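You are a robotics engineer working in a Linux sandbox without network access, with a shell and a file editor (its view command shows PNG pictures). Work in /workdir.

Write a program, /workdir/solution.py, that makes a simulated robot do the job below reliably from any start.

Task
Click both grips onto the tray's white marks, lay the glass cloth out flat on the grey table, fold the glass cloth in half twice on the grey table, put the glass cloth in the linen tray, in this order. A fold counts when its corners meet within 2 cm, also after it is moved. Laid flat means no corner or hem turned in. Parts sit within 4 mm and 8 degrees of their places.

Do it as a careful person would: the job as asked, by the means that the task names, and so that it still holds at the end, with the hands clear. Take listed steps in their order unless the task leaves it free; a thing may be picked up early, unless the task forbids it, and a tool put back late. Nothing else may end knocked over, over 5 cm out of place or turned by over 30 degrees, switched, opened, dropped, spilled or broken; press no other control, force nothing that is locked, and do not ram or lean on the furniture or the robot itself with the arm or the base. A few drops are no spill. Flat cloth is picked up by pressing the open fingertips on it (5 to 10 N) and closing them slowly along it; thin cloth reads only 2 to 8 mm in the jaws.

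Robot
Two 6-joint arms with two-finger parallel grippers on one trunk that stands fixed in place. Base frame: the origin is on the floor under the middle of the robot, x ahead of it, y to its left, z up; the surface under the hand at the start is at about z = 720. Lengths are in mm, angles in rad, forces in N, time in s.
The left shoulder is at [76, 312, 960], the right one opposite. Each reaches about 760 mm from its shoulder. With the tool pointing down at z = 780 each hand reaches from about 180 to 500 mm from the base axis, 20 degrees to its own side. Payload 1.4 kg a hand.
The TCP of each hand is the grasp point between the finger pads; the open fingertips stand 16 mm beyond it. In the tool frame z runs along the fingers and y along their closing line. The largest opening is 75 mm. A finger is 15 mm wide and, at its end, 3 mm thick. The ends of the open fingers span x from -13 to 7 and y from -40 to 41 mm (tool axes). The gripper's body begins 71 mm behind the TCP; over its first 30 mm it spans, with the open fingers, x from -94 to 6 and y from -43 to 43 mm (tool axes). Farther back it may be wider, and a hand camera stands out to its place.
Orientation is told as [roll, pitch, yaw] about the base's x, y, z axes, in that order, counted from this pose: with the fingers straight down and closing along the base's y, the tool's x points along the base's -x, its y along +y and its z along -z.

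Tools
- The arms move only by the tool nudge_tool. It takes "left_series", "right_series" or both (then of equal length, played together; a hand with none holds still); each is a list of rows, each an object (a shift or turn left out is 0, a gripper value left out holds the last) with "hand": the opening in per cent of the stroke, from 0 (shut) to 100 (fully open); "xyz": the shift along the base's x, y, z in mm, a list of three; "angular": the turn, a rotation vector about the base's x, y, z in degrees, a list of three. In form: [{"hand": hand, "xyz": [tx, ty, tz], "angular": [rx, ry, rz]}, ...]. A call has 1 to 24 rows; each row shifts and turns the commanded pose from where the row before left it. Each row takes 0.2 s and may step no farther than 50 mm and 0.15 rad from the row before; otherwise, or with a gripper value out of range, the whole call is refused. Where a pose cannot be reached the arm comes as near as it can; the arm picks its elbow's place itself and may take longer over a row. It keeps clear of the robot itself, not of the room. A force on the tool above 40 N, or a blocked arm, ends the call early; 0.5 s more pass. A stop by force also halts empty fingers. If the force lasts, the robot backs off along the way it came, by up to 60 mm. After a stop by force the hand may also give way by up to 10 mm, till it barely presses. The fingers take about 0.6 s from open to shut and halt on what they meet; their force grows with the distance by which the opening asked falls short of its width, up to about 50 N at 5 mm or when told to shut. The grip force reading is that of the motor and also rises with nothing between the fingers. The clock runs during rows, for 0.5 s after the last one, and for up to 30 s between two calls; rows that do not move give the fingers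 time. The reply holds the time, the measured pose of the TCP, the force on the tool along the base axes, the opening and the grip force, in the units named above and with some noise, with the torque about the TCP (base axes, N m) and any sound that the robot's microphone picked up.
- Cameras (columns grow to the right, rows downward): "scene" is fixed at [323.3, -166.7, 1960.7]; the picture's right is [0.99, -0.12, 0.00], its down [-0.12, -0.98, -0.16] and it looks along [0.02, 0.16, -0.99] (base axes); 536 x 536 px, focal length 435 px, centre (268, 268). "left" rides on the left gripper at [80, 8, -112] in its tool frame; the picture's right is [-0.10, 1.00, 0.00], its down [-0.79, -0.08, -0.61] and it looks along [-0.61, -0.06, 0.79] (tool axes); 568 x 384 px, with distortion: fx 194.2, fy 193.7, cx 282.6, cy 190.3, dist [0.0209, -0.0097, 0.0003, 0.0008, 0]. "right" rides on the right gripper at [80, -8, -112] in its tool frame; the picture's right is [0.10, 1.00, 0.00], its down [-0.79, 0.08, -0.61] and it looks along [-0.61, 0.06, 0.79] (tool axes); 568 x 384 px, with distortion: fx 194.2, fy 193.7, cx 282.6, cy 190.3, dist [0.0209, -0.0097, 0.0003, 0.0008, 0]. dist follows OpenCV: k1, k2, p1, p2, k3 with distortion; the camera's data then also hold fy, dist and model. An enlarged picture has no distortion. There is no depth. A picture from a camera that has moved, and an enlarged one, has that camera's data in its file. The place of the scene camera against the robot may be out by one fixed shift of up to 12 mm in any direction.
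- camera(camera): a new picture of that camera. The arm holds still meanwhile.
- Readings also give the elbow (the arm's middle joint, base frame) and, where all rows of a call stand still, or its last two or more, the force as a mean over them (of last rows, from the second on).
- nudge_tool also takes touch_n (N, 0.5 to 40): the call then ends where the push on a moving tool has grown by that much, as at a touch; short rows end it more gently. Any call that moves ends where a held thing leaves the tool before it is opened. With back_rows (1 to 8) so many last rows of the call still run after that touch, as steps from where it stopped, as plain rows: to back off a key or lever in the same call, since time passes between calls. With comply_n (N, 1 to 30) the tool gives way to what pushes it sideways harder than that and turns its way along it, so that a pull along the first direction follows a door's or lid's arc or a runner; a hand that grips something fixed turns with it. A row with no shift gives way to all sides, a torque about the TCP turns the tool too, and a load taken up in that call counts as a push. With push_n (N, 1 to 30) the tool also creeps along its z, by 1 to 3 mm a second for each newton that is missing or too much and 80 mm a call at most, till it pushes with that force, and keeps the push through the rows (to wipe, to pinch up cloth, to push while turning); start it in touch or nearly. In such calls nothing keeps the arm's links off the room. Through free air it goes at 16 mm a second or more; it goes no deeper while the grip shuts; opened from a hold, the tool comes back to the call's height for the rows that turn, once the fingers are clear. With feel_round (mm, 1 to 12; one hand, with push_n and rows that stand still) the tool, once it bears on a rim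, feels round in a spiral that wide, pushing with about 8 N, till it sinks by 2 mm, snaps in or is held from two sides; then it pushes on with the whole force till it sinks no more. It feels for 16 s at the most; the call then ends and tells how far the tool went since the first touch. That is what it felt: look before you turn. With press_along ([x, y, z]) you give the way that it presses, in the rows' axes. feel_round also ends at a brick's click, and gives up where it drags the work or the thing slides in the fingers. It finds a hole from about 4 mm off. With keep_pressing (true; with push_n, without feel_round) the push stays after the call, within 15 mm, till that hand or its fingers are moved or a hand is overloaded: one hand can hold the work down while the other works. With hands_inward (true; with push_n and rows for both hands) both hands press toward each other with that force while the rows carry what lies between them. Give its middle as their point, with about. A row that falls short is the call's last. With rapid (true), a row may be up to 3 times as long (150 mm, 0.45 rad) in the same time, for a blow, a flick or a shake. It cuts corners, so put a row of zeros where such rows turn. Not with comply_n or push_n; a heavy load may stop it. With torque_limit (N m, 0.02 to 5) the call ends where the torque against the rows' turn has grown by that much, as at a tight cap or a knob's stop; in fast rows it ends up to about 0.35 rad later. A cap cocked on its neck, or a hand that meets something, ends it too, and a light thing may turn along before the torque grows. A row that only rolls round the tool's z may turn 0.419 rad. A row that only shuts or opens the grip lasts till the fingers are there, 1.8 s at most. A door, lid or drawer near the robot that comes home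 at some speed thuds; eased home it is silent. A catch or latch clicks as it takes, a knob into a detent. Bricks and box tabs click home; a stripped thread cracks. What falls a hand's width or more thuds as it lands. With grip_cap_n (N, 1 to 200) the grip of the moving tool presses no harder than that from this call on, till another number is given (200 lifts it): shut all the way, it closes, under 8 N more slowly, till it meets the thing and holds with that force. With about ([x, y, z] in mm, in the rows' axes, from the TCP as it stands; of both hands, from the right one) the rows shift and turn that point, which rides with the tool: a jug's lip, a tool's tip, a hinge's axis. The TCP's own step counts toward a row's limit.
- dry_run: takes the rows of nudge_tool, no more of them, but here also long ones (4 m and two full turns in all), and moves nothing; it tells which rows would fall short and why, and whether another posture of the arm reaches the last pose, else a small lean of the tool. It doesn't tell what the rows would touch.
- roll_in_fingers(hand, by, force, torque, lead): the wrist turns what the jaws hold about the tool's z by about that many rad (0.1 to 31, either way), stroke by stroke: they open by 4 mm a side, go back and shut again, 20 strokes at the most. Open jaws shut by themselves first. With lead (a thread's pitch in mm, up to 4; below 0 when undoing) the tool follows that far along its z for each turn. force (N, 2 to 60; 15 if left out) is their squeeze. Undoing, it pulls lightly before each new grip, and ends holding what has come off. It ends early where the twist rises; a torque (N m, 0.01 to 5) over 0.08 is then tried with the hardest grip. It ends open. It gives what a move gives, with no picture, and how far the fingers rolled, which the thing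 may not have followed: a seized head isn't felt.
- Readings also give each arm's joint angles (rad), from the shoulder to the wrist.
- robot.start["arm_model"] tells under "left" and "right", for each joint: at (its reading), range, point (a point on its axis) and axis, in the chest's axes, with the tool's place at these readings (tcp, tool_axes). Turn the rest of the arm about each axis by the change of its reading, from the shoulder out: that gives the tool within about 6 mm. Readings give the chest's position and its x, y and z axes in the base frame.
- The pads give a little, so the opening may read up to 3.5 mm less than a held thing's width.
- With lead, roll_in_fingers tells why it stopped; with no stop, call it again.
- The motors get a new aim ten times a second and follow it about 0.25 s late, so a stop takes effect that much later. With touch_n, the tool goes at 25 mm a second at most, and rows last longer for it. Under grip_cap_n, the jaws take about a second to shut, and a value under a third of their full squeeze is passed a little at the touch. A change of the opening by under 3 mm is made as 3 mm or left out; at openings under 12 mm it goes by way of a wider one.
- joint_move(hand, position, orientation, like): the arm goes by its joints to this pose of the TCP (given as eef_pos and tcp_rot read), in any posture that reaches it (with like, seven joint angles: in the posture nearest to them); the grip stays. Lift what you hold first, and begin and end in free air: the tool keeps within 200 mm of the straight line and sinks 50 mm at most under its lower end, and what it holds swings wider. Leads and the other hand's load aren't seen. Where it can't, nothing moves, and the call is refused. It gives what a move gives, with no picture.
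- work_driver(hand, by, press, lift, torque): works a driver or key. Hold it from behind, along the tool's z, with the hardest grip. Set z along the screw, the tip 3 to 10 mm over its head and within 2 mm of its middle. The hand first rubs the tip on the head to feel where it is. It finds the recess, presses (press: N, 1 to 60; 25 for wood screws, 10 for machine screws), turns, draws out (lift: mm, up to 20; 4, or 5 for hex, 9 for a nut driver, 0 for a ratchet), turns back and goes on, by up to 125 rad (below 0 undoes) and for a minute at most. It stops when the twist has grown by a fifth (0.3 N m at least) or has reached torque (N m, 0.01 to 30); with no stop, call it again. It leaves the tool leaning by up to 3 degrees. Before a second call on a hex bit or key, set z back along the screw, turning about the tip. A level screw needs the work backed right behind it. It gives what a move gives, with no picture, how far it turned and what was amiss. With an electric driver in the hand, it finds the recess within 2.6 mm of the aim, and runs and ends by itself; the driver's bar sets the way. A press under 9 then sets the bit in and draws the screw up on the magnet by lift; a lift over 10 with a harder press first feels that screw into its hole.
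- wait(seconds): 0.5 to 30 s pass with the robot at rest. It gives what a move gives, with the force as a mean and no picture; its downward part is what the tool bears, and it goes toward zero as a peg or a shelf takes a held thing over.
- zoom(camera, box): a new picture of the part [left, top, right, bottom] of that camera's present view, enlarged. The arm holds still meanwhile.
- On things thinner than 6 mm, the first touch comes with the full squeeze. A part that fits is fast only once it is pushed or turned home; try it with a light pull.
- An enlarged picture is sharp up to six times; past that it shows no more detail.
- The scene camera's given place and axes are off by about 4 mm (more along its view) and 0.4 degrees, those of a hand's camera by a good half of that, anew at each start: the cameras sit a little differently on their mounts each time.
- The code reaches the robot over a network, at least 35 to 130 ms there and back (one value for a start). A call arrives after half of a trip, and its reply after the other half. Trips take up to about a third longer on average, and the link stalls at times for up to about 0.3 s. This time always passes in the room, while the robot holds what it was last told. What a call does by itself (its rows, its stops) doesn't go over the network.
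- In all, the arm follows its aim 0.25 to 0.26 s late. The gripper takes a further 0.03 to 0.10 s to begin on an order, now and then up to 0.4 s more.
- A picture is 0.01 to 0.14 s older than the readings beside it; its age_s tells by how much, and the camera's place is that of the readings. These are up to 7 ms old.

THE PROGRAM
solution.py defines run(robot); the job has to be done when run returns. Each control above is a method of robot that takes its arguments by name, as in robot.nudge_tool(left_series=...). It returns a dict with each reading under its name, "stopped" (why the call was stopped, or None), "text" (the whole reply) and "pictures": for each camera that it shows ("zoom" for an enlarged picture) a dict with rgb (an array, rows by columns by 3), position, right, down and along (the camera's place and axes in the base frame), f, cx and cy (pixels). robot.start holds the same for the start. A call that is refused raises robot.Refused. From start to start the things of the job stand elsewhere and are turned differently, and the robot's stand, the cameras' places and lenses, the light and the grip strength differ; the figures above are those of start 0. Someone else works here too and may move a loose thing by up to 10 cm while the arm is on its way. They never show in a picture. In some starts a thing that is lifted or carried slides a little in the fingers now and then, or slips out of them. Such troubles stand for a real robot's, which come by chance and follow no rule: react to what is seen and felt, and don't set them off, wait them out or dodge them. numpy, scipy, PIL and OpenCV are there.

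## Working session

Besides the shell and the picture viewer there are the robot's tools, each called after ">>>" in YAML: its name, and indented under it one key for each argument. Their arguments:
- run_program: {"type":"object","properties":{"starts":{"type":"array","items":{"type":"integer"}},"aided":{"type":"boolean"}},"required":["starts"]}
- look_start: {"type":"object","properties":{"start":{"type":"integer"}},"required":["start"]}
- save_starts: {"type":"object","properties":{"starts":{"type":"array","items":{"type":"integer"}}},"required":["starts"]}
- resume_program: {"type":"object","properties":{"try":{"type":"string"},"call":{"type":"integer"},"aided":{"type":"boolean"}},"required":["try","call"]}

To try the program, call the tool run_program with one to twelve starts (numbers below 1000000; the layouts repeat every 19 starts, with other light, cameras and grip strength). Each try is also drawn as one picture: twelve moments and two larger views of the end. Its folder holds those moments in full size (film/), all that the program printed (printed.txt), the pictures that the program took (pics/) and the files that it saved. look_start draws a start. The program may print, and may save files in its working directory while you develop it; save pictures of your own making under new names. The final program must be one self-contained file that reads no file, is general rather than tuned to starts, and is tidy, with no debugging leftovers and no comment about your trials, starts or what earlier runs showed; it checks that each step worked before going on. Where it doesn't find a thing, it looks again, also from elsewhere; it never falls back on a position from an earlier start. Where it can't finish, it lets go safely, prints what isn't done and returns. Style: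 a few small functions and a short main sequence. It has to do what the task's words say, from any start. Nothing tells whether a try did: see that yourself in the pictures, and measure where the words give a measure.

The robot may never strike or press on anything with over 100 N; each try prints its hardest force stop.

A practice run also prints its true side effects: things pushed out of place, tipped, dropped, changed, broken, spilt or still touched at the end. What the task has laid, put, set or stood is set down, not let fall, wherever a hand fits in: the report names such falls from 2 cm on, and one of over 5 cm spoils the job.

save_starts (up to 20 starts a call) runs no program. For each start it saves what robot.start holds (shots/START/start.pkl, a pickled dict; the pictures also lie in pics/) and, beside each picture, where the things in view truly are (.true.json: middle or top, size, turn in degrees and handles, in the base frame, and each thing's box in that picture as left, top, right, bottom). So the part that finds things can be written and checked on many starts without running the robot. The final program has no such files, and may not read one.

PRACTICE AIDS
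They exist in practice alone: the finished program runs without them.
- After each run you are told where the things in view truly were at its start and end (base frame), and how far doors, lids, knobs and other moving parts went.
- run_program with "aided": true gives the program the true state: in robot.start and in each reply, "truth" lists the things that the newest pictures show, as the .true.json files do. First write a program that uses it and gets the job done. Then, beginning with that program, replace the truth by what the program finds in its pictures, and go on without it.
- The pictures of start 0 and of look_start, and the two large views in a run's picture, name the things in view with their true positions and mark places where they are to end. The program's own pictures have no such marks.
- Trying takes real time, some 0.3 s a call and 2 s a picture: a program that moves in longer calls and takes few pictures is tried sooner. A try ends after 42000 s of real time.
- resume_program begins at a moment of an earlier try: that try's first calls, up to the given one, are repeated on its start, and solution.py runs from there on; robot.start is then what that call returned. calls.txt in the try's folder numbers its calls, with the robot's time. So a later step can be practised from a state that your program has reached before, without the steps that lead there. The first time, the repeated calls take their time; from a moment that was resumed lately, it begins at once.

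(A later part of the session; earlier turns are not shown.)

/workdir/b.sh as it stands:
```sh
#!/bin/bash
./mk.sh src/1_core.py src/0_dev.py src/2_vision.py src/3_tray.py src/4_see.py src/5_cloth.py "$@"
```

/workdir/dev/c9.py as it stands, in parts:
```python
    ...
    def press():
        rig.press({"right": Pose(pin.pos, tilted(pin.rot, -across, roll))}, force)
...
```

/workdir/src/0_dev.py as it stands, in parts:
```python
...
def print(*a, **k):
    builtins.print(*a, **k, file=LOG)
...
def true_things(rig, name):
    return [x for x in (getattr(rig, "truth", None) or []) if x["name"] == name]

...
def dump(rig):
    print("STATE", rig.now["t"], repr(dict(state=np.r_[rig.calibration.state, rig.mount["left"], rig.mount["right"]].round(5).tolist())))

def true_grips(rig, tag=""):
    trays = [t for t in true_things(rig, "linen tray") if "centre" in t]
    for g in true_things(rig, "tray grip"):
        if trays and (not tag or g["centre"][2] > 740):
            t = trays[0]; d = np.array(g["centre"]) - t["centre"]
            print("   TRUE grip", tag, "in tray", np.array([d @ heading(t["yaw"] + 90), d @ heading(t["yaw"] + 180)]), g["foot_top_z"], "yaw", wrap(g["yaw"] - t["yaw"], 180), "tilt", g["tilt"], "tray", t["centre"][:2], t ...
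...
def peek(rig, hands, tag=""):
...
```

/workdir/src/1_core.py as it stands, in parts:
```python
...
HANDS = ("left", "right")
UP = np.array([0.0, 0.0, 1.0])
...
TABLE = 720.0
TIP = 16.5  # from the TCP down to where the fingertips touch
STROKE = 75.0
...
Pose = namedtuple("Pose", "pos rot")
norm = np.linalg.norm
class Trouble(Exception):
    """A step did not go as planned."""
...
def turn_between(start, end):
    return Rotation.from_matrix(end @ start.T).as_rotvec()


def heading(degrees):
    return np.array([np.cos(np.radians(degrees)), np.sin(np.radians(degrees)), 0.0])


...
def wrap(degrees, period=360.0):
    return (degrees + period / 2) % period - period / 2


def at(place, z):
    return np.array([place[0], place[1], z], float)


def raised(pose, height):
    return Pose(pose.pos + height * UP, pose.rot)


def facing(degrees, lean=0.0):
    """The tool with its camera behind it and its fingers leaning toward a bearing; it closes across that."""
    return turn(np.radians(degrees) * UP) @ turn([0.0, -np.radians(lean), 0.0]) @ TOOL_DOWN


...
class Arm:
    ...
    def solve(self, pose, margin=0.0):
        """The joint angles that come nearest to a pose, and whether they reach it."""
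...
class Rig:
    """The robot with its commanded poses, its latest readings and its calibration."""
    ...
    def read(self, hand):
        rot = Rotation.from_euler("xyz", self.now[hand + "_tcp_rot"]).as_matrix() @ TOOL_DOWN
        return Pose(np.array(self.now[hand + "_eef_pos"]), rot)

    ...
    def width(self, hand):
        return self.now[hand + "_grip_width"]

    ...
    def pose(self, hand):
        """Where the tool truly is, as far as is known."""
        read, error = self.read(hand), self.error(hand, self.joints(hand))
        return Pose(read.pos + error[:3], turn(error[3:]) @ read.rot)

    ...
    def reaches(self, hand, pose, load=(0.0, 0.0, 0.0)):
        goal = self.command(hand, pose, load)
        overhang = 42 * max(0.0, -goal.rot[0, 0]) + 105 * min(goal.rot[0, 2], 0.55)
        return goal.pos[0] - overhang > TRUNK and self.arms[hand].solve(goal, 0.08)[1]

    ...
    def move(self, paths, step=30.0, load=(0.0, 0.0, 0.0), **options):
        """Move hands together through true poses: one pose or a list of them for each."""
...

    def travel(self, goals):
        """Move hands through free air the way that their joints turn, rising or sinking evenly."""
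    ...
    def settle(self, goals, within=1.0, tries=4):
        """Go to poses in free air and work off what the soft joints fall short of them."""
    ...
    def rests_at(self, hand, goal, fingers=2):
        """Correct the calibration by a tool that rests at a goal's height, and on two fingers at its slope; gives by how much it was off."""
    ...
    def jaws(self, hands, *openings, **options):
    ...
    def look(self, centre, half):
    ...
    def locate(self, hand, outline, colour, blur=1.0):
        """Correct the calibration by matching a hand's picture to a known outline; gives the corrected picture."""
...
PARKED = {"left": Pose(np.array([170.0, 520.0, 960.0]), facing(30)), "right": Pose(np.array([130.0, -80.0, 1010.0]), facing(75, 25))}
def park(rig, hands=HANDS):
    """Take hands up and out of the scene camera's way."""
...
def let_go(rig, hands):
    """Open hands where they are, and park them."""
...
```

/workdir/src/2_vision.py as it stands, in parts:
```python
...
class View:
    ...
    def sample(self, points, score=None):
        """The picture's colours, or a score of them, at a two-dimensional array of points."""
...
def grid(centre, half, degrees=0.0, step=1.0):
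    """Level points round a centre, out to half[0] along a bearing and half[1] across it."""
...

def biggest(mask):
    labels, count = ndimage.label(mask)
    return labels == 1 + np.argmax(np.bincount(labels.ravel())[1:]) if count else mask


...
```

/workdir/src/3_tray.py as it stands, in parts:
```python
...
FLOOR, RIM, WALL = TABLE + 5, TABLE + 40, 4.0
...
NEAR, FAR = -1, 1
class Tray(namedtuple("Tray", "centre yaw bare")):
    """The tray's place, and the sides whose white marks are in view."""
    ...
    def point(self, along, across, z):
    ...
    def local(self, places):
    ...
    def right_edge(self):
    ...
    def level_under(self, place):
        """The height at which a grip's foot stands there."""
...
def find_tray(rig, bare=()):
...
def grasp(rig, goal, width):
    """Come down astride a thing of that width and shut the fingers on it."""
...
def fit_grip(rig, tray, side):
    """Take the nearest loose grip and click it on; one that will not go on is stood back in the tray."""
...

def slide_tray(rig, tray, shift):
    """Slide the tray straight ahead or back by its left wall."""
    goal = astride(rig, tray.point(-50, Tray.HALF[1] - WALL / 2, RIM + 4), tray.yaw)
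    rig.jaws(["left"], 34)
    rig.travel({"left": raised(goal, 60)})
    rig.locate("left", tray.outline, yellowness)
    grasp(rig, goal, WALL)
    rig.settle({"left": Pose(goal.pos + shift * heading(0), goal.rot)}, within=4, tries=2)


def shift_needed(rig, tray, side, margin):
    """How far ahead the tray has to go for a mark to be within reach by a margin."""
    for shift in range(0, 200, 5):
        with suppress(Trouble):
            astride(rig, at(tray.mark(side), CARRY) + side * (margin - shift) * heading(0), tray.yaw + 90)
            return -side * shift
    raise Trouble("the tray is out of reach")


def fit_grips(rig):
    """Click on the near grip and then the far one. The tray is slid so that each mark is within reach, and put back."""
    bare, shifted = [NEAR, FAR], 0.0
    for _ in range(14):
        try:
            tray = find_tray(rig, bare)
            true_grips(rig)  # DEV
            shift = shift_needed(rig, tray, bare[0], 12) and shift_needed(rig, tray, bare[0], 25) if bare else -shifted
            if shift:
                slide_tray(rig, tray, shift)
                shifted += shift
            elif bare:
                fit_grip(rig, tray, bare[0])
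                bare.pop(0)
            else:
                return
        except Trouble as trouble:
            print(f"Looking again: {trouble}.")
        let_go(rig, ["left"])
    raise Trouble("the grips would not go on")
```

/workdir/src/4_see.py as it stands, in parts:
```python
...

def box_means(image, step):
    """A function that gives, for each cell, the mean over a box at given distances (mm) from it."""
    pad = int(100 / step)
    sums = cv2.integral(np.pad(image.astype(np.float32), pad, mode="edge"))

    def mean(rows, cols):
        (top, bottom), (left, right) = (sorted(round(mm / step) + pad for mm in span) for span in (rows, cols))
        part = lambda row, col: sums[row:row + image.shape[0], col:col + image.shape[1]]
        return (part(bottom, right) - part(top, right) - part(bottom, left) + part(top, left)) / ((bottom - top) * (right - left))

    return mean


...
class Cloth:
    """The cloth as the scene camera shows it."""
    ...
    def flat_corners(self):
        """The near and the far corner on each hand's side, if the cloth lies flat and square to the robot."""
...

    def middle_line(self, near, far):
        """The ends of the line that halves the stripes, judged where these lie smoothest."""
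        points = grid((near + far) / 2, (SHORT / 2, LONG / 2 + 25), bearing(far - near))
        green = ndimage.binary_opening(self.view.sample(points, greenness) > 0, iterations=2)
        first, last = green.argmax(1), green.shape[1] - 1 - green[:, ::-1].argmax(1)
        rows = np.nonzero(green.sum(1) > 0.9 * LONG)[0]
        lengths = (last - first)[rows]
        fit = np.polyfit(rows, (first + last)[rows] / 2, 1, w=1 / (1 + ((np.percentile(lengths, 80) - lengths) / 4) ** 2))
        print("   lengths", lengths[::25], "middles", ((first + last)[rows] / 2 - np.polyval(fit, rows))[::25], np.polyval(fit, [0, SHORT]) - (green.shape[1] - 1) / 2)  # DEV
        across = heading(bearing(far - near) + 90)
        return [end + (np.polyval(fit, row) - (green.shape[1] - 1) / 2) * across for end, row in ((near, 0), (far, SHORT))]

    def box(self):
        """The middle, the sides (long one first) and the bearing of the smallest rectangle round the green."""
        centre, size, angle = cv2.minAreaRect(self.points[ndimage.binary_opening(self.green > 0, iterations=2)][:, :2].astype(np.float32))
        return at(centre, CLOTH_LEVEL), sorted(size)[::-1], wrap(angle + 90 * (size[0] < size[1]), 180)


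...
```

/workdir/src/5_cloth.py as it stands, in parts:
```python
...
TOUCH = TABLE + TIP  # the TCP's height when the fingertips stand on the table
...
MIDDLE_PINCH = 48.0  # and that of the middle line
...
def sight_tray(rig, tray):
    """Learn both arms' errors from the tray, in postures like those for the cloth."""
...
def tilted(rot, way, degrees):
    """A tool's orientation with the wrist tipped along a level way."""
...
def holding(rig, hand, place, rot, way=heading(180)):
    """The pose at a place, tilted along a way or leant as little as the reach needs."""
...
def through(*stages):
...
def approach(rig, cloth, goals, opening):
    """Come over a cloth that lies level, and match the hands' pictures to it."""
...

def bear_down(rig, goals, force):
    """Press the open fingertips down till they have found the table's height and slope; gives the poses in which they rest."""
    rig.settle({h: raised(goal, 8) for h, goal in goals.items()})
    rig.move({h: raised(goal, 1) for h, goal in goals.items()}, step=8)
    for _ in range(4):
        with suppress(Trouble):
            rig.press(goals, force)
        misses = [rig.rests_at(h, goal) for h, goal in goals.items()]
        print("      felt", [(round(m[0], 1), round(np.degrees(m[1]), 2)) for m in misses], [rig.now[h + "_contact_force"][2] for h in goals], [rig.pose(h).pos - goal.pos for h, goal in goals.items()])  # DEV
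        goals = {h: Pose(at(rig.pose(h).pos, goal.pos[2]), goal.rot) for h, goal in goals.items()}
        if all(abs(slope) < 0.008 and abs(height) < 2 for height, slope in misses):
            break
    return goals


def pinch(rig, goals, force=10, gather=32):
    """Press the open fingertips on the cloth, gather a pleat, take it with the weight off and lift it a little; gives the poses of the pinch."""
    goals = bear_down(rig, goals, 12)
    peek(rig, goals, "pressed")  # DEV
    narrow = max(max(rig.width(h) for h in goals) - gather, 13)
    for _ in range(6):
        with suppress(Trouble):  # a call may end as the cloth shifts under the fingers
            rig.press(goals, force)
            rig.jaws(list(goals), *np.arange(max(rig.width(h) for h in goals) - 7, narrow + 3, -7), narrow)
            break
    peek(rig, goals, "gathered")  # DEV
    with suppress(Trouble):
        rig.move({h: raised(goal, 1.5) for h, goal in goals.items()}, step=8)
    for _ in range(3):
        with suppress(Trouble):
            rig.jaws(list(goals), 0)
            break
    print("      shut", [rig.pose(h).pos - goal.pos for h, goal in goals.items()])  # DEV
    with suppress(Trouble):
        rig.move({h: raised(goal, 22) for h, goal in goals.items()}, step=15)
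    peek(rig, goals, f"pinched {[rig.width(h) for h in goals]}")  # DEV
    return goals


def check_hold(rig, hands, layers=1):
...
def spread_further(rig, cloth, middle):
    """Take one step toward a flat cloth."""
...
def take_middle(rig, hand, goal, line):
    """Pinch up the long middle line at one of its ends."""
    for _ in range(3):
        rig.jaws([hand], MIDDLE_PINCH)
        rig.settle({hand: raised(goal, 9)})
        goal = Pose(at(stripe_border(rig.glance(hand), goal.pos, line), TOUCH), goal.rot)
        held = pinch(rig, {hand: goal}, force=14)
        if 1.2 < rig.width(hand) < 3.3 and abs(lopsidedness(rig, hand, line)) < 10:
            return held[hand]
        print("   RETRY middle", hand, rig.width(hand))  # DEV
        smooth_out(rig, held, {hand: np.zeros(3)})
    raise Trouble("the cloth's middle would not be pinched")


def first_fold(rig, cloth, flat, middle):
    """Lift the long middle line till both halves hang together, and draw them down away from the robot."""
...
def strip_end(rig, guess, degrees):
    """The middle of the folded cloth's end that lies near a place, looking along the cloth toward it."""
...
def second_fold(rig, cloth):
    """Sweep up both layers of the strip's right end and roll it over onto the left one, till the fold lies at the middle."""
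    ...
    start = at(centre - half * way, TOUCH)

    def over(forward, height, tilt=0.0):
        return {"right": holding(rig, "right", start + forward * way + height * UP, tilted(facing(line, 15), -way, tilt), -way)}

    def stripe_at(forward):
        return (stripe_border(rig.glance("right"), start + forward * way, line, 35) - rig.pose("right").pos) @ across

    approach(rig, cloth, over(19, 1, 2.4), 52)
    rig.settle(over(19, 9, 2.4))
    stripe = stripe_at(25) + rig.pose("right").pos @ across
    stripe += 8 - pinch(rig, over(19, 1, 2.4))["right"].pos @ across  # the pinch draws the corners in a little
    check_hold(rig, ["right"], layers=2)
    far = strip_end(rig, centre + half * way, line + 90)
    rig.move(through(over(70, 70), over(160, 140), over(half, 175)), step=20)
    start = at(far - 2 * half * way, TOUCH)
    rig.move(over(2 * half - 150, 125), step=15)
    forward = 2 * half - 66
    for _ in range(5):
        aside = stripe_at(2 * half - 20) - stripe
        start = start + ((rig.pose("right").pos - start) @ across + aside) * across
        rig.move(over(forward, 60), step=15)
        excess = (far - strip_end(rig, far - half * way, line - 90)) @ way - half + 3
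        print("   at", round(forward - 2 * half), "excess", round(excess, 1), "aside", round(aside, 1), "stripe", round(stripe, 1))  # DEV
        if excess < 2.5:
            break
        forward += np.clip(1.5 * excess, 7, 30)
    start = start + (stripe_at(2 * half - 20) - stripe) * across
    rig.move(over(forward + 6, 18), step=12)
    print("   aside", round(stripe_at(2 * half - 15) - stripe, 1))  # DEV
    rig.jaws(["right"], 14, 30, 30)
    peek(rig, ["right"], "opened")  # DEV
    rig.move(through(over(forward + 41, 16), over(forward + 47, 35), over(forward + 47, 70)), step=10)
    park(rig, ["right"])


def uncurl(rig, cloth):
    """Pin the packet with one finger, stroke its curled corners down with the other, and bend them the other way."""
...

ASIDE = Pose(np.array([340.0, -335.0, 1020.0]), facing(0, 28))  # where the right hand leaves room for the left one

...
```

View /workdir/m.png

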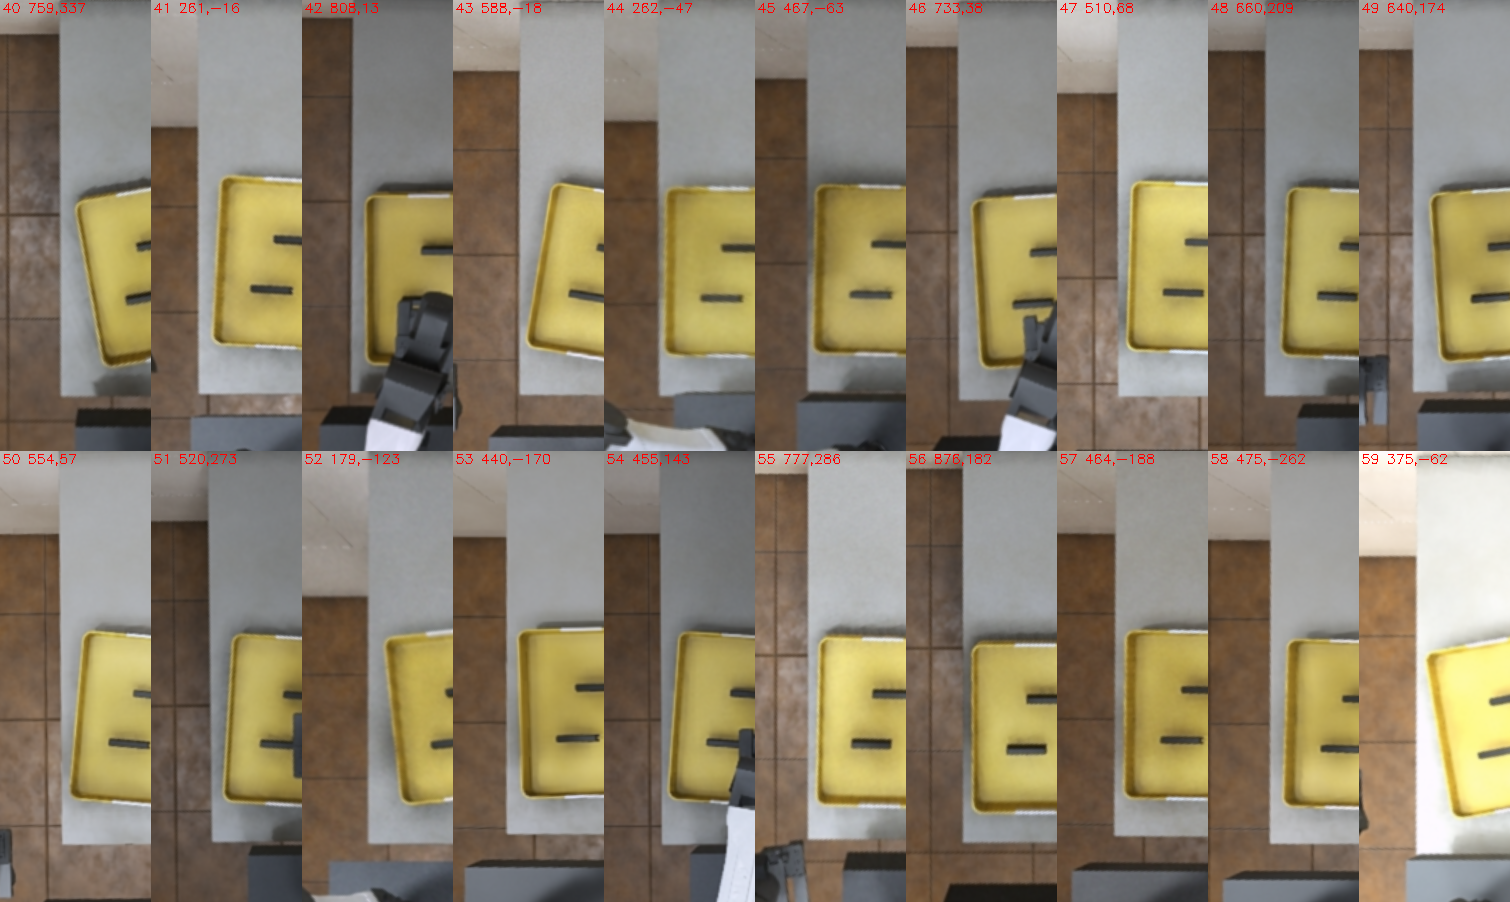

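```bash
cd /workdir; python3 - <<'E'
import re
def sub(path, old, new, count=1):
    s=open(path).read(); assert old in s, (path, old[:60]); open(path,'w').write(s.replace(old,new,count))

# ---- tray
s=open('src/3_tray.py').read()
a=s.index('def slide_tray('); b=s.index('def shift_needed(')
s=s[:a]+'''def slide_tray(rig, tray, target):
    """Slide the tray by its left wall till it stands like another one."""
    for lean in (10, 0, 20, 30):
        start, goal = (Pose(each.point(-80, Tray.HALF[1] - WALL / 2, RIM + 4), facing(each.yaw, lean)) for each in (tray, target))
        if all(rig.reaches("left", raised(pose, height)) for pose in (start, goal) for height in (0, 60)):
            break
    else:
        raise Trouble("the tray is out of reach")
    rig.jaws(["left"], 34)
    rig.travel({"left": raised(start, 60)})
    rig.locate("left", tray.outline, yellowness)
    grasp(rig, start, WALL)
    rig.settle({"left": goal}, within=4, tries=2)


def bring_tray(rig, target):
    """Slide the tray till the camera shows it at a place."""
    for _ in range(5):
        try:
            tray = find_tray(rig)
            if norm(tray.centre - target.centre) < 12 and abs(tray.yaw - target.yaw) < 4:
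                return tray
            slide_tray(rig, tray, target)
        except Trouble as trouble:
            print(f"Looking again: {trouble}.")
        let_go(rig, ["left"])
    raise Trouble("the tray would not slide")


'''+s[b:]
a=s.index('def fit_grips(')
s=s[:a]+'''def fit_grips(rig):
    """Click on the near grip and then the far one, sliding the tray so that each mark is within reach."""
    bare = [NEAR, FAR]
    for _ in range(14):
        try:
            tray = find_tray(rig, bare)
            true_grips(rig)  # DEV
            if not bare:
                return
            if shift_needed(rig, tray, bare[0], 12):
                slide_tray(rig, tray, tray._replace(centre=tray.centre + (shift_needed(rig, tray, bare[0], 25), 0)))
            else:
                fit_grip(rig, tray, bare[0])
                bare.pop(0)
        except Trouble as trouble:
            print(f"Looking again: {trouble}.")
        let_go(rig, ["left"])
    raise Trouble("the grips would not go on")
'''
open('src/3_tray.py','w').write(s)

# ---- seeing
sub('src/2_vision.py','def biggest(mask):','''def brownness(image):
    red, green, blue = np.moveaxis(image, -1, 0)
    return np.minimum((red - blue) / (red + blue + 20) - 0.07, np.minimum(red - green - 0.45 * (green - blue), 10) / 100)


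def biggest(mask):''')
s=open('src/4_see.py').read()
a=s.index('    def middle_line('); b=s.index('    def box(')
s=s[:a]+s[b:]
s=s.replace('''def box_means(''','''def table_edges(rig, tray):
    """The x of the table's near edge, as far as it shows, and the y of its left edge."""
    points = grid(tray.point(-50, 150, TABLE), (280, 130))
    floor = ndimage.binary_opening(rig.look(points[280, 130], 280).sample(points, brownness) > 0, iterations=3)
    beside = floor.any(1) & (points[:, 0, 0] > tray.centre[0] - 130)
    if beside.sum() < 60:
        raise Trouble("the table's edge is not in sight")
    left = np.percentile(points[0, floor[beside].argmax(1), 1], 20)
    return points[floor & (points[..., 1] < left - 15), 0].max(initial=0), left


def box_means(''')
open('src/4_see.py','w').write(s)

# ---- cloth
sub('src/5_cloth.py','def bear_down(rig, goals, force):\n    """Press the open fingertips down till they have found the table\'s height and slope;','def bear_down(rig, goals, force, fingers=2):\n    """Press the open fingertips down till they have found the table\'s height, and with two fingers its slope;')
sub('src/5_cloth.py','misses = [rig.rests_at(h, goal) for','misses = [rig.rests_at(h, goal, fingers) for')
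sub('src/5_cloth.py','if all(abs(slope) < 0.008 and abs(height) < 2','if all((fingers < 2 or abs(slope) < 0.008) and abs(height) < 2')
sub('src/5_cloth.py','def pinch(rig, goals, force=10, gather=32):','def pinch(rig, goals, force=10, gather=32, fingers=2):')
sub('src/5_cloth.py','goals = bear_down(rig, goals, 12)','goals = bear_down(rig, goals, 12, fingers)')
sub('src/5_cloth.py','''    for _ in range(3):
        rig.jaws([hand], MIDDLE_PINCH)''','''    level = goal.rot
    for roll in (0.0, -1.0, 1.0, -2.0):
        rig.jaws([hand], MIDDLE_PINCH)''')
sub('src/5_cloth.py','''goal.pos, line), TOUCH), goal.rot)
        held = pinch(rig, {hand: goal}, force=14)''','''goal.pos, line), TOUCH), tilted(level, heading(line), roll))
        held = pinch(rig, {hand: goal}, force=14, fingers=1)''')
s=open('src/5_cloth.py').read()
a=s.index('    rig.move(over(2 * half - 150, 125), step=15)'); b=s.index('    rig.jaws(["right"], 14, 30, 30)')
s=s[:a]+'''    rig.move(over(2 * half - 150, 125), step=15)
    forward = 2 * half - 66
    for _ in range(5):
        start = lined_up()
        rig.move(over(forward, 60), step=15)
        excess = 0.4 * (2 * half - 50 - forward)
        with suppress(Trouble):
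            excess = (far - strip_end(rig, far - half * way, line - 90)) @ way - half + 3
        print("   at", round(forward - 2 * half), "excess", round(excess, 1), "stripe", round(stripe, 1))  # DEV
        if excess < 2.5:
            break
        forward += np.clip(1.5 * excess, 7, 30)
    start = lined_up()
    rig.move(over(forward + 6, 18), step=12)
'''+s[b:]
s=s.replace('''    approach(rig, cloth, over(19, 1, 2.4), 52)''','''    def lined_up():
        """The line along which the held stripe lies over the stripe of the lower half."""
        for short in (20, 10):
            with suppress(Trouble):
                aside = stripe_at(2 * half - short) - stripe
                print("   aside", round(aside, 1), short)  # DEV
                return start + ((rig.pose("right").pos - start) @ across + aside) * across
        return start

    approach(rig, cloth, over(19, 1, 2.4), 52)''')
a=s.index('ASIDE = Pose(')
s=s[:a]+'''OVERHANG = 26.0  # how far the packet's loose end juts over the table's edge to be taken


def slide_to_edge(rig, cloth, lane, edge):
    """Push the packet under the fingertips past the tray, till its loose end juts over the table's left edge."""
    centre, size, line = cloth.box()
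    line = wrap(line - 90, 180)
    way = heading(line + 90)
    end = strip_end(rig, centre + size[0] / 2 * way, line + 90)
    start = holding(rig, "left", at(end - 75 * way, TOUCH + 4), facing(line - 30, 10))
    approach(rig, cloth, {"left": start}, 20)
    rig.settle({"left": raised(start, 8)}, within=2, tries=2)
    rig.move({"left": raised(start, 1)}, step=8)
    rig.press({"left": start}, 6)
    last = edge + OVERHANG - (end - rig.pose("left").pos) @ way
    path = [holding(rig, "left", at((lane, start.pos[1] + share * (last - start.pos[1])), TOUCH + 4), facing(-30, 10)) for share in (0.1, 0.5, 1)]
    rig.move({"left": path}, step=15, load=6 * UP)
    for _ in range(3):
        miss = at(path[-1].pos - rig.pose("left").pos, 0)
        print("   miss", miss)  # DEV
        if abs(miss[1]) < 2:
            break
        rig.trim["left"][:3] += 0.8 * miss
        rig.move({"left": path[-1]}, step=8, load=6 * UP)
    rig.move({"left": [raised(rig.pose("left"), height) for height in (0, 45)]}, step=12)
    park(rig, ["left"])


def take_packet(rig, tray, place):
    """Bring one finger up under the end that juts out at a place on the table's edge, and shut the other on all four layers."""
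    def jaw(out, height, opening=STROKE):
        return {"left": Pose(place + out * heading(90) + height * UP - TIP * rot[:, 2] - (opening / 2 + 1.5) * rot[:, 1], rot)}

    for lean in (10, 15, 20, 25, 30):
        rot = tilted(facing(15, lean), heading(105), 50)
        if all(rig.reaches("left", jaw(*stage)["left"]) for stage in ((50, 50), (50, -35), (10, -35))):
            break
    print("   lean", lean)  # DEV
    rig.jaws(["left"], STROKE)
    rig.travel(jaw(50, 50))
    rig.locate("left", tray.outline, yellowness)
    rig.move(jaw(50, -5))
    rig.locate("left", tray.outline, yellowness)
    rig.settle(jaw(45, -33), within=2, tries=2)
    rig.settle(jaw(11, -33), within=1.5)
    peek(rig, ["left"], "under")  # DEV
    rig.move(through(jaw(15, -15), jaw(10, 3)), step=8)
    peek(rig, ["left"], "up")  # DEV
    with suppress(Trouble):
        rig.move(through(*(jaw(8, 3, opening) for opening in (55, 35, 14))), openings=(55, 35, 14))
    rig.jaws(["left"], 0)
    peek(rig, ["left"], f"shut {rig.width('left')}")  # DEV
    if not 3.5 < rig.width("left") < 5.5:
        rig.jaws(["left"], 35)
        rig.move(through(jaw(45, 3, 35), jaw(50, 50, 35)), step=12)
        raise Trouble("the fingers do not hold all four layers")


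def lay_in_tray(rig, tray):
    """Let the packet hang from its level loose end, and draw it down into the tray away from the robot."""
    start, hem = rig.pose("left").pos, heading(0) @ rig.pose("left").rot
    lean, last = np.degrees(np.arctan2(hem[2], -hem[0])), 85

    def carried(place, degrees, tilt=-8):  # with the wrist tipped back, the corners cannot fold under
        ahead = heading(degrees + 90)
        return holding(rig, "left", place, tilted(facing(degrees, lean), ahead, tilt), ahead)

    def over(along, height):
        return carried(tray.point(along, 14, FLOOR + TIP + height), tray.yaw - 90)

    rig.move({"left": [carried(start + (0, -18, 14), 0, 20), carried(start + (0, -36, 25), 0)]}, step=15)
    rig.move({"left": [carried(start + (0, -90, 110), 0), carried(at(start + (0, -160, 0), TOUCH + 200), 0),
                       carried(at(start + (0, -180, 0), TOUCH + 295), -30), over(-130, 295), over(-146, 245)]}, step=20)
    peek(rig, ["left"], "hang")  # DEV
    check_hold(rig, ["left"], layers=2)
    rig.move({"left": [over(-105, 218), over(-52, 185), over(last - 55, 90), over(last - 12, 40), over(last, 18)]}, step=14)
    peek(rig, ["left"], "low")  # DEV
    rig.move({"left": [over(last + opening / 2, 18) for opening in (14, 26)]}, openings=(14, 26))
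    rig.move({"left": [over(last + 35, 18), over(last + 38, 45), over(last + 30, 90)]}, step=15)
    park(rig)
'''
open('src/5_cloth.py','w').write(s)
E
cat > src/6_main.py <<'E'


# ---------------------------------------------------------------- the job

def make_room(rig):
    """Slide the tray away along the table's left edge; gives the x of the lane that this frees, and that edge's y."""
    tray = find_tray(rig)
    near, edge = table_edges(rig, tray)
    lane = max(325, near + 90)
    print("   edges", near, edge, [(t["top"][0] - 390, t["top"][1] + 475) for t in true_things(rig, "grey table")])  # DEV
    sight_tray(rig, tray)
    bring_tray(rig, Tray(np.array([lane + 278, edge - 128]), 0.0, ()))
    return lane, edge


def fold_and_stow(rig, lane, edge, folds=0):
    """Look at the cloth and take the step that its shape calls for, till it lies folded in the tray."""
    for _ in range(12):
        try:
            tray, cloth = find_tray(rig), Cloth(rig)
            dump(rig)  # DEV
            centre, size, line = cloth.box()
            middle = min(-60, tray.right_edge() - 290)
            print("   box", centre, np.array(size), round(line, 1), "folds", folds, "lane", lane, "edge", edge)  # DEV
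            if folds >= 2 and np.abs(np.array(size) - (250, 152)).max() < 30:
                if tray.level_under(centre) == FLOOR:
                    return
                if folds == 2:
                    folds = 3
                    print("STEP uncurl")  # DEV
                    uncurl(rig, cloth)
                elif centre[1] + size[0] / 2 < edge + 12:
                    print("STEP slide")  # DEV
                    slide_to_edge(rig, cloth, lane, edge)
                else:
                    print("STEP stow")  # DEV
                    take_packet(rig, tray, at((centre[0] - 12, edge), TABLE))
                    lay_in_tray(rig, tray)
            elif folds and np.abs(np.array(size) - (494, 155)).max() < 30:
                folds = 2
                print("STEP fold2")  # DEV
                second_fold(rig, cloth)
            elif flat := cloth.flat_corners():
                folds = 1
                print("STEP fold1")  # DEV
                first_fold(rig, cloth, flat, middle)
            else:
                if folds: raise SystemError  # DEV
                folds = 0
                print("STEP spread")  # DEV
                spread_further(rig, cloth, middle)
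        except Trouble as trouble:
            print(f"Looking again: {trouble}.")
            if "no two corners" in str(trouble): break  # DEV
            let_go(rig, HANDS)
        except SystemError: break  # DEV
    raise Trouble("the cloth is not folded in the tray")


def run(robot):
    rig = Rig(robot)
    try:
        park(rig)
        home = find_tray(rig)
        fit_grips(rig)
        fold_and_stow(rig, *make_room(rig))
        print("STEP home")  # DEV
        bring_tray(rig, home)
        Cloth(rig)  # DEV
    except Trouble as trouble:
        builtins.print("FAILED", trouble)  # DEV
        let_go(rig, HANDS)
E
./b.sh src/6_main.py; cat > dev/off.py <<'E'
# offline helper: load the sources with a fake robot made from a saved start
import sys,pickle,json,glob,builtins,os
os.chdir('/workdir')
for f in ('1_core','0_dev','2_vision','3_tray','4_see','5_cloth','6_main'): exec(open(f'src/{f}.py').read())
def save(*a): pass
class Fake:
    def __init__(s,n): s.start=pickle.load(open(f'shots/{n}/start.pkl','rb'))
def fake(n):
    rig=Rig(Fake(n)); rig.look=lambda c,h: rig.scene
    rig.truth=json.load(open(glob.glob(f'shots/{n}/pics/*scene.true.json')[0]))['things']
    return rig
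E
cat > dev/t1.py <<'E'
exec(open('/workdir/dev/off.py').read())
for n in range(40,60):
    rig=fake(n); t=true_things(rig,'linen tray')[0]; tb=true_things(rig,'grey table')[0]
    try: tray=find_tray(rig)
    except Trouble as e: builtins.print(n,e); continue
    off=tray.centre-t['centre'][:2]
    near,left=table_edges(rig,tray)
    builtins.print(n,off.round(),round(near-off[0]),tb['top'][0]-390,round(left-off[1]-tb['top'][1]-475,1))
E
python3 dev/t1.py
```

```text
built
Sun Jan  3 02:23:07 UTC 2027
   tray [400.8 283.3] 10.02 [([405.0, 291.0, 740.0], 10.0)]
40 [-4. -8.] 573 157.0 10.0
   tray [455.8 317. ] -2.96 [([454.0, 299.0, 740.0], -3.0)]
41 [ 2. 18.] 196 207.0 8.4
   tray [390.4 272.2] 0.35 [([390.0, 259.0, 740.0], 1.0)]
42 [ 0. 13.] 561 157.0 8.7
   tray [443.1 231.9] -9.49 [([447.0, 250.0, 740.0], -9.0)]
43 [ -4. -18.] 295 207.0 6.2
   tray [390.1 373.8] -0.57 [([392.0, 369.0, 740.0], -1.0)]
44 [-2.  5.] 145 157.0 4.5
   tray [400.1 327.4] -1.24 [([392.0, 319.0, 740.0], -1.0)]
45 [8. 8.] 148 157.0 6.0
   tray [436.3 260.9] 3.46 [([446.0, 254.0, 740.0], 3.0)]
46 [-10.   7.] 284 207.0 10.7
   tray [503.2 208.4] -1.84 [([505.0, 218.0, 740.0], -2.0)]
47 [ -2. -10.] 245 257.0 10.5
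   tray [397.5 351.6] -2.41 [([401.0, 353.0, 740.0], -2.0)]
48 [-4. -1.] 237 157.0 10.0
   tray [397.6 301.7] 3.88 [([392.0, 298.0, 740.0], 4.0)]
49 [6. 4.] 225 157.0 11.3
   tray [502.2 249.2] -4.87 [([499.0, 259.0, 740.0], -5.0)]
50 [  3. -10.] 247 257.0 9.7
   tray [401.2 352.3] -3.62 [([394.0, 358.0, 740.0], -4.0)]
51 [ 7. -6.] 153 157.0 9.9
   tray [452.4 217.5] 6.17 [([449.0, 234.0, 740.0], 6.0)]
52 [  3. -17.] 197 207.0 5.8
   tray [464.5 261.7] 1.43 [([442.0, 255.0, 740.0], 1.0)]
53 [23.  7.] 198 207.0 6.7
   tray [403.1 362.9] -3.98 [([400.0, 364.0, 740.0], -4.0)]
54 [ 3. -1.] 146 157.0 9.1
   tray [406.4 379.4] -1.13 [([397.0, 372.0, 740.0], -1.0)]
55 [9. 7.] 566 157.0 9.0
   tray [446.2 272.4] 0.19 [([442.0, 273.0, 740.0], 0.0)]
56 [ 4. -1.] 611 207.0 6.8
   tray [460.  259.7] -0.69 [([442.0, 261.0, 740.0], 0.0)]
57 [18. -1.] 199 207.0 5.6
   tray [442.4 239.2] -1.57 [([440.0, 248.0, 740.0], -1.0)]
58 [ 2. -9.] 199 207.0 5.3
   tray [388.7 289.1] 9.88 [([405.0, 291.0, 740.0], 10.0)]
59 [-16.  -2.] 16 157.0 8.2
```

```bash
cd /workdir; python3 - <<'E'
s=open('src/4_see.py').read()
s=s.replace("""    floor = ndimage.binary_opening(rig.look(points[280, 130], 280).sample(points, brownness) > 0, iterations=3)
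""","""    floor = ndimage.binary_opening(rig.look(points[280, 130], 280).sample(points, brownness) > 0, iterations=3)
    floor = biggest(ndimage.binary_dilation(floor, iterations=5)) & floor & (np.abs(tray.local(points)) > Tray.HALF + 6).any(-1)
""")
s=s.replace("return points[floor & (points[..., 1] < left - 15), 0].max(initial=0), left","return points[floor & (np.abs(points[..., 1] - left + 25) < 10), 0].max(initial=0), left")
open('src/4_see.py','w').write(s)
E
python3 dev/t1.py | grep -v "tray \[" | tr '\n' ';'
```

```text
40 [-4. -8.] 149 157.0 10.0;41 [ 2. 18.] 196 207.0 8.4;42 [ 0. 13.] 157 157.0 8.7;43 [ -4. -18.] 200 207.0 6.2;44 [-2.  5.] 145 157.0 4.5;45 [8. 8.] 140 157.0 6.0;46 [-10.   7.] 195 207.0 10.7;47 [ -2. -10.] 244 257.0 10.5;48 [-4. -1.] 148 157.0 10.0;49 [6. 4.] 147 157.0 11.3;50 [  3. -10.] 245 257.0 9.7;51 [ 7. -6.] 146 157.0 9.9;52 [  3. -17.] 196 207.0 5.8;53 [23.  7.] 198 207.0 6.7;54 [ 3. -1.] 145 157.0 9.1;55 [9. 7.] 150 157.0 10.0;56 [ 4. -1.] 200 207.0 6.8;57 [18. -1.] 199 207.0 5.6;58 [ 2. -9.] 199 207.0 5.3;59 [-16.  -2.] 16 157.0 8.2;
```

```bash
cd /workdir; cat > dev/t2.py <<'E'
exec(open('/workdir/dev/off.py').read())
print=builtins.print
rig=fake(41)
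class Stop(Exception): pass
last={}
def move(paths,**k):
    for h,p in paths.items():
        p=[p] if isinstance(p,Pose) else p
        for q in p:
            if not rig.reaches(h,q): print('    NOT reachable',q.pos)
        last[h]=p[-1]
rig.move=move; rig.travel=move; rig.settle=lambda g,**k: move(g); rig.jaws=lambda *a,**k: None; rig.locate=lambda *a,**k: None
rig.pose=lambda h: last.get(h,PARKED[h]); rig.width=lambda h: 4.0
def peek(*a): pass
def grasp(*a): pass
for lane,edge in ((325,535),(325,470),(325,420),(340,370),(345,430)):
    print('==',lane,edge)
    tray=Tray(np.array([lane+278,edge-128]),0.0,())
    try:
        slide_tray(rig,Tray(np.array([395,edge-150]),8.0,()),tray)
        take_packet(rig,tray,at((lane-12,edge),TABLE)); lay_in_tray(rig,tray)
    except Trouble as t: print('TROUBLE',t)
E
python3 dev/t2.py 2>&1 | sed 's/  */ /g' | cut -c1-100
```

```text
== 325 535
 lean 30
 NOT reachable [308.7 569.2 809.1]
 NOT reachable [308.7 569.2 754.1]
 NOT reachable [308.7 564.2 726.1]
 NOT reachable [308.7 530.2 726.1]
 NOT reachable [308.7 534.2 744.1]
 NOT reachable [308.7 529.2 762.1]
 NOT reachable [307. 533.4 754.4]
 NOT reachable [305.4 539.6 746.7]
 NOT reachable [303.6 546.2 738.7]
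 holding left [303.6 528.2 752.7] 14 40
TROUBLE a place for the cloth is out of reach
== 325 470
 lean 30
 NOT reachable [308.7 504.2 809.1]
 NOT reachable [308.7 504.2 754.1]
 NOT reachable [308.7 499.2 726.1]
 NOT reachable [308.7 465.2 726.1]
 NOT reachable [308.7 469.2 744.1]
 NOT reachable [308.7 464.2 762.1]
 NOT reachable [307. 468.4 754.4]
 NOT reachable [305.4 474.6 746.7]
 NOT reachable [303.6 481.2 738.7]
TROUBLE a place for the cloth is out of reach
== 325 420
 lean 30
 NOT reachable [308.7 454.2 809.1]
 NOT reachable [308.7 454.2 754.1]
 NOT reachable [308.7 449.2 726.1]
 NOT reachable [308.7 415.2 726.1]
 NOT reachable [308.7 419.2 744.1]
 NOT reachable [308.7 414.2 762.1]
 NOT reachable [307. 418.4 754.4]
 NOT reachable [305.4 424.6 746.7]
 NOT reachable [303.6 431.2 738.7]
TROUBLE a place for the cloth is out of reach
== 340 370
 lean 10
 holding left [ 488. 256. 1036.5] -7 0
 holding left [648. 256. 831.5] -14 0
 holding left [691. 256. 781.5] -21 0
 holding left [703. 256. 759.5] -21 0
 holding left [710. 256. 759.5] -21 0
 holding left [716. 256. 759.5] -28 0
 holding left [738. 256. 759.5] -28 0
 holding left [741. 256. 786.5] -35 0
 holding left [733. 256. 831.5] -28 0
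 NOT reachable [ 130. -80. 1010.]
 NOT reachable [170. 520. 960.]
 NOT reachable [ 130. -80. 1010.]
== 345 430
 lean 10
 holding left [ 493. 316. 1036.5] -7 0
 holding left [653. 316. 831.5] -14 0
 holding left [696. 316. 781.5] -21 0
 holding left [708. 316. 759.5] -21 0
 holding left [715. 316. 759.5] -28 0
 holding left [721. 316. 759.5] -28 0
 holding left [743. 316. 759.5] -35 0
 holding left [746. 316. 786.5] -35 0
 holding left [738. 316. 831.5] -35 0
 NOT reachable [ 130. -80. 1010.]
 NOT reachable [170. 520. 960.]
 NOT reachable [ 130. -80. 1010.]
```

```bash
cd /workdir; cat > dev/t3.py <<'E'
exec(open('/workdir/dev/off.py').read())
print=builtins.print
rig=fake(41); arm=rig.arms['left']
print(arm.low,arm.high)
for edge in (370,430,480,545):
  for x in (310,330,350):
    row=[]
    for yaw in (0,15,25):
      for tilt in (50,):
        ok=[]
        for lean in (0,5,10,15,20,25,30):
            rot=tilted(facing(yaw,lean),heading(90+yaw),tilt); place=at((x,edge),TABLE)
            P=[Pose(place+o*heading(90)+h*UP-TIP*rot[:,2]-39*rot[:,1],rot) for o,h in ((50,50),(50,-35),(10,-35))]
            if all(arm.solve(p,0.12)[1] for p in P): ok.append(str(lean)+('' if all(rig.reaches('left',p) for p in P) else 't'))
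        row.append(f"yaw{yaw}:"+','.join(ok))
    print(edge,x,' | '.join(row))
E
python3 dev/t3.py; grep -n "shut\|peek under" runs/15[1-4]*/log.txt | cut -c1-120
```

```text
[-2.6 -1.5  0.  -1.5  0.  -2.1] [3.  2.1 3.1 1.5 3.1 2.1]
370 310 yaw0:0,5,10,15t,20t,25t,30t | yaw15:0,5,10t,15t,20t,25t,30t | yaw25:0,5t,10t,15t,20t,25t,30t
370 330 yaw0:0,5,10,15,20,25,30t | yaw15:0,5,10,15,20,25t,30t | yaw25:0,5,10,15,20,25,30
370 350 yaw0:0,5,10,15,20,25,30 | yaw15:0,5,10,15,20,25,30 | yaw25:0,5,10,15,20,25,30
430 310 yaw0:10,15t,20t,25t,30t | yaw15:0,5,10t,15t,20t,25t,30t | yaw25:0,5t,10t,15t,20t,25t,30t
430 330 yaw0:10,15,20,25,30t | yaw15:0,5,10,15,20,25t,30t | yaw25:0,5,10,15,20,25,30
430 350 yaw0:10,15,20,25,30 | yaw15:0,5,10,15,20,25,30 | yaw25:0,5,10,15,20,25,30
480 310 yaw0:20t,25t,30t | yaw15:10t,15t,20t,25t,30t | yaw25:0,5t,10t,15t,20t,25t,30t
480 330 yaw0:25,30t | yaw15:10,15,20,25t,30t | yaw25:0,5,10,15,20,25,30
480 350 yaw0:25,30 | yaw15:10,15,20,25,30 | yaw25:0,5,10,15,20,25,30
545 310 yaw0: | yaw15:20t,25t,30t | yaw25:15t,20t,25t,30t
545 330 yaw0: | yaw15:20,25t,30t | yaw25:15,20,25,30
545 350 yaw0: | yaw15:20,25,30 | yaw25:15,20,25,30
runs/151_start41/log.txt:8:   peek under [[340, 488, 726]] c0 [259 498 708] 0-3 [-7  1 -3] 1-2 [ -9  -3 -13] 0-1 [-3  5 
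runs/151_start41/log.txt:10:   peek shut 3.8 [[336, 504, 743]] c0 [264 502 726] 0-3 [-9  2 -6] 1-2 [ -7   5 -21] 0-1 [-5
runs/153_start41/log.txt:8:   peek under [[320, 489, 727]] c0 [259 498 708] 0-3 [-7  1 -3] 1-2 [ -9  -3 -13] 0-1 [-3  5 
runs/153_start41/log.txt:10:   peek shut 3.8 [[317, 505, 742]] c0 [263 499 737] 0-3 [-6  3 -6] 1-2 [ -6   9 -20] 0-1 [-4
runs/154_start41/log.txt:8:   peek under [[333, 489, 728]] c0 [259 498 708] 0-3 [-7  1 -3] 1-2 [ -9  -3 -13] 0-1 [-3  5 
runs/154_start41/log.txt:10:   peek shut 3.8 [[329, 506, 743]] c0 [264 500 733] 0-3 [ -6   7 -12] 1-2 [ -5  11 -24] 0-1 
```

```bash
cd /workdir; cat > dev/_p.py <<'E'
def run(robot):
    rig = Rig(robot); park(rig)
    for edge in (370, 430, 480, 545):
        out = []
        for x in (270, 290, 310):
            for lean in (10, 20, 30):
                rot = tilted(facing(15, lean), heading(105), 50)
                goal = Pose(at((x, edge + 10), TABLE - 35) - TIP * rot[:, 2] - 39 * rot[:, 1], rot)
                if not rig.arms["left"].solve(goal, 0.08)[1]: continue
                mid = Pose(at((400, edge), 850), facing(0, 10))
                now = rig.aim["left"]
                rows = [{"xyz": (b.pos - a.pos).tolist(), "angular": np.degrees(turn_between(a.rot, b.rot)).tolist()} for a, b in ((now, mid), (mid, goal))]
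                t = robot.dry_run(left_series=rows)["text"]
                out.append((x, lean, "short" in t and t[-130:]))
        print(edge, out)
E
./b.sh dev/_p.py
```

```text
built
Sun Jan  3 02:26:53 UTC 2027
```

>>> run_program:
  starts: [41]
  aided: true

```text
start 41: the program ran to its end; ended at 5 s after 38 calls; force stops 0; side effects: none; picture: runs/155_start41/film.png
truly, at the start (base frame, mm): linen tray middle [454.0, 299.0, 740.0], turned -93.0 degrees; tray grip middle [405.0, 321.0, 736.0], turned -93.0 degrees; tray grip middle [503.0, 276.0, 736.0], turned -93.0 degrees; glass cloth middle [489.0, -218.0, 738.0], its own corners [[434.0, -104.0, 721.0], [576.0, -128.0, 721.0], [482.0, -250.0, 743.0], [325.0, -310.0, 722.0]], 30% lying open; grey table top [597.0, -11.0, 720.0], turned -90.0 degrees; linen tray top [454.0, 299.0, 725.0], turned -3.0 degrees
truly, at the end (base frame, mm): linen tray middle [454.0, 299.0, 740.0], turned -93.0 degrees; tray grip middle [405.0, 321.0, 736.0], turned -93.0 degrees; tray grip middle [503.0, 276.0, 736.0], turned -93.0 degrees; glass cloth middle [489.0, -218.0, 738.0], its own corners [[434.0, -104.0, 721.0], [576.0, -128.0, 721.0], [482.0, -250.0, 743.0], [325.0, -310.0, 722.0]], 30% lying open; grey table top [597.0, -11.0, 720.0], turned -90.0 degrees; linen tray top [454.0, 299.0, 725.0], turned -3.0 degrees
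```

```bash
cd /workdir; cat runs/155*/log.txt | cut -c1-900
```

```text
370 [(270, 10, 'o clear posture reaches the last pose from here; it does with the tool turned by [-0.244, -0.105, -0.035] rad about the base axes)'), (270, 20, "w 2 (row 2: the arm would meet the robot's body; short by 55.0 mm and 0.279 rad; another posture of the arm reaches the last pose)"), (270, 30, "w 2 (row 2: the arm would meet the robot's body; short by 66.0 mm and 0.367 rad; another posture of the arm reaches the last pose)"), (290, 10, 'o clear posture reaches the last pose from here; it does with the tool turned by [-0.244, -0.105, -0.035] rad about the base axes)'), (290, 20, "w 2 (row 2: the arm would meet the robot's body; short by 33.0 mm and 0.192 rad; another posture of the arm reaches the last pose)"), (290, 30, "w 2 (row 2: the arm would meet the robot's body; short by 45.0 mm and 0.262 rad; another posture of the arm reaches the last pose)"), (310, 10, False), (310, 2
430 [(270, 10, False), (270, 20, False), (270, 30, "w 2 (row 2: the arm would meet the robot's body; short by 56.0 mm and 0.314 rad; another posture of the arm reaches the last pose)"), (290, 10, False), (290, 20, False), (290, 30, "w 2 (row 2: the arm would meet the robot's body; short by 41.0 mm and 0.244 rad; another posture of the arm reaches the last pose)"), (310, 10, False), (310, 20, False), (310, 30, False)]
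480 [(270, 10, False), (270, 20, False), (270, 30, False), (290, 10, False), (290, 20, False), (290, 30, False), (310, 10, False), (310, 20, False), (310, 30, False)]
545 [(270, 10, False), (270, 20, False), (270, 30, False), (290, 10, False), (290, 20, False), (290, 30, False), (310, 10, False), (310, 20, False), (310, 30, False)]
```

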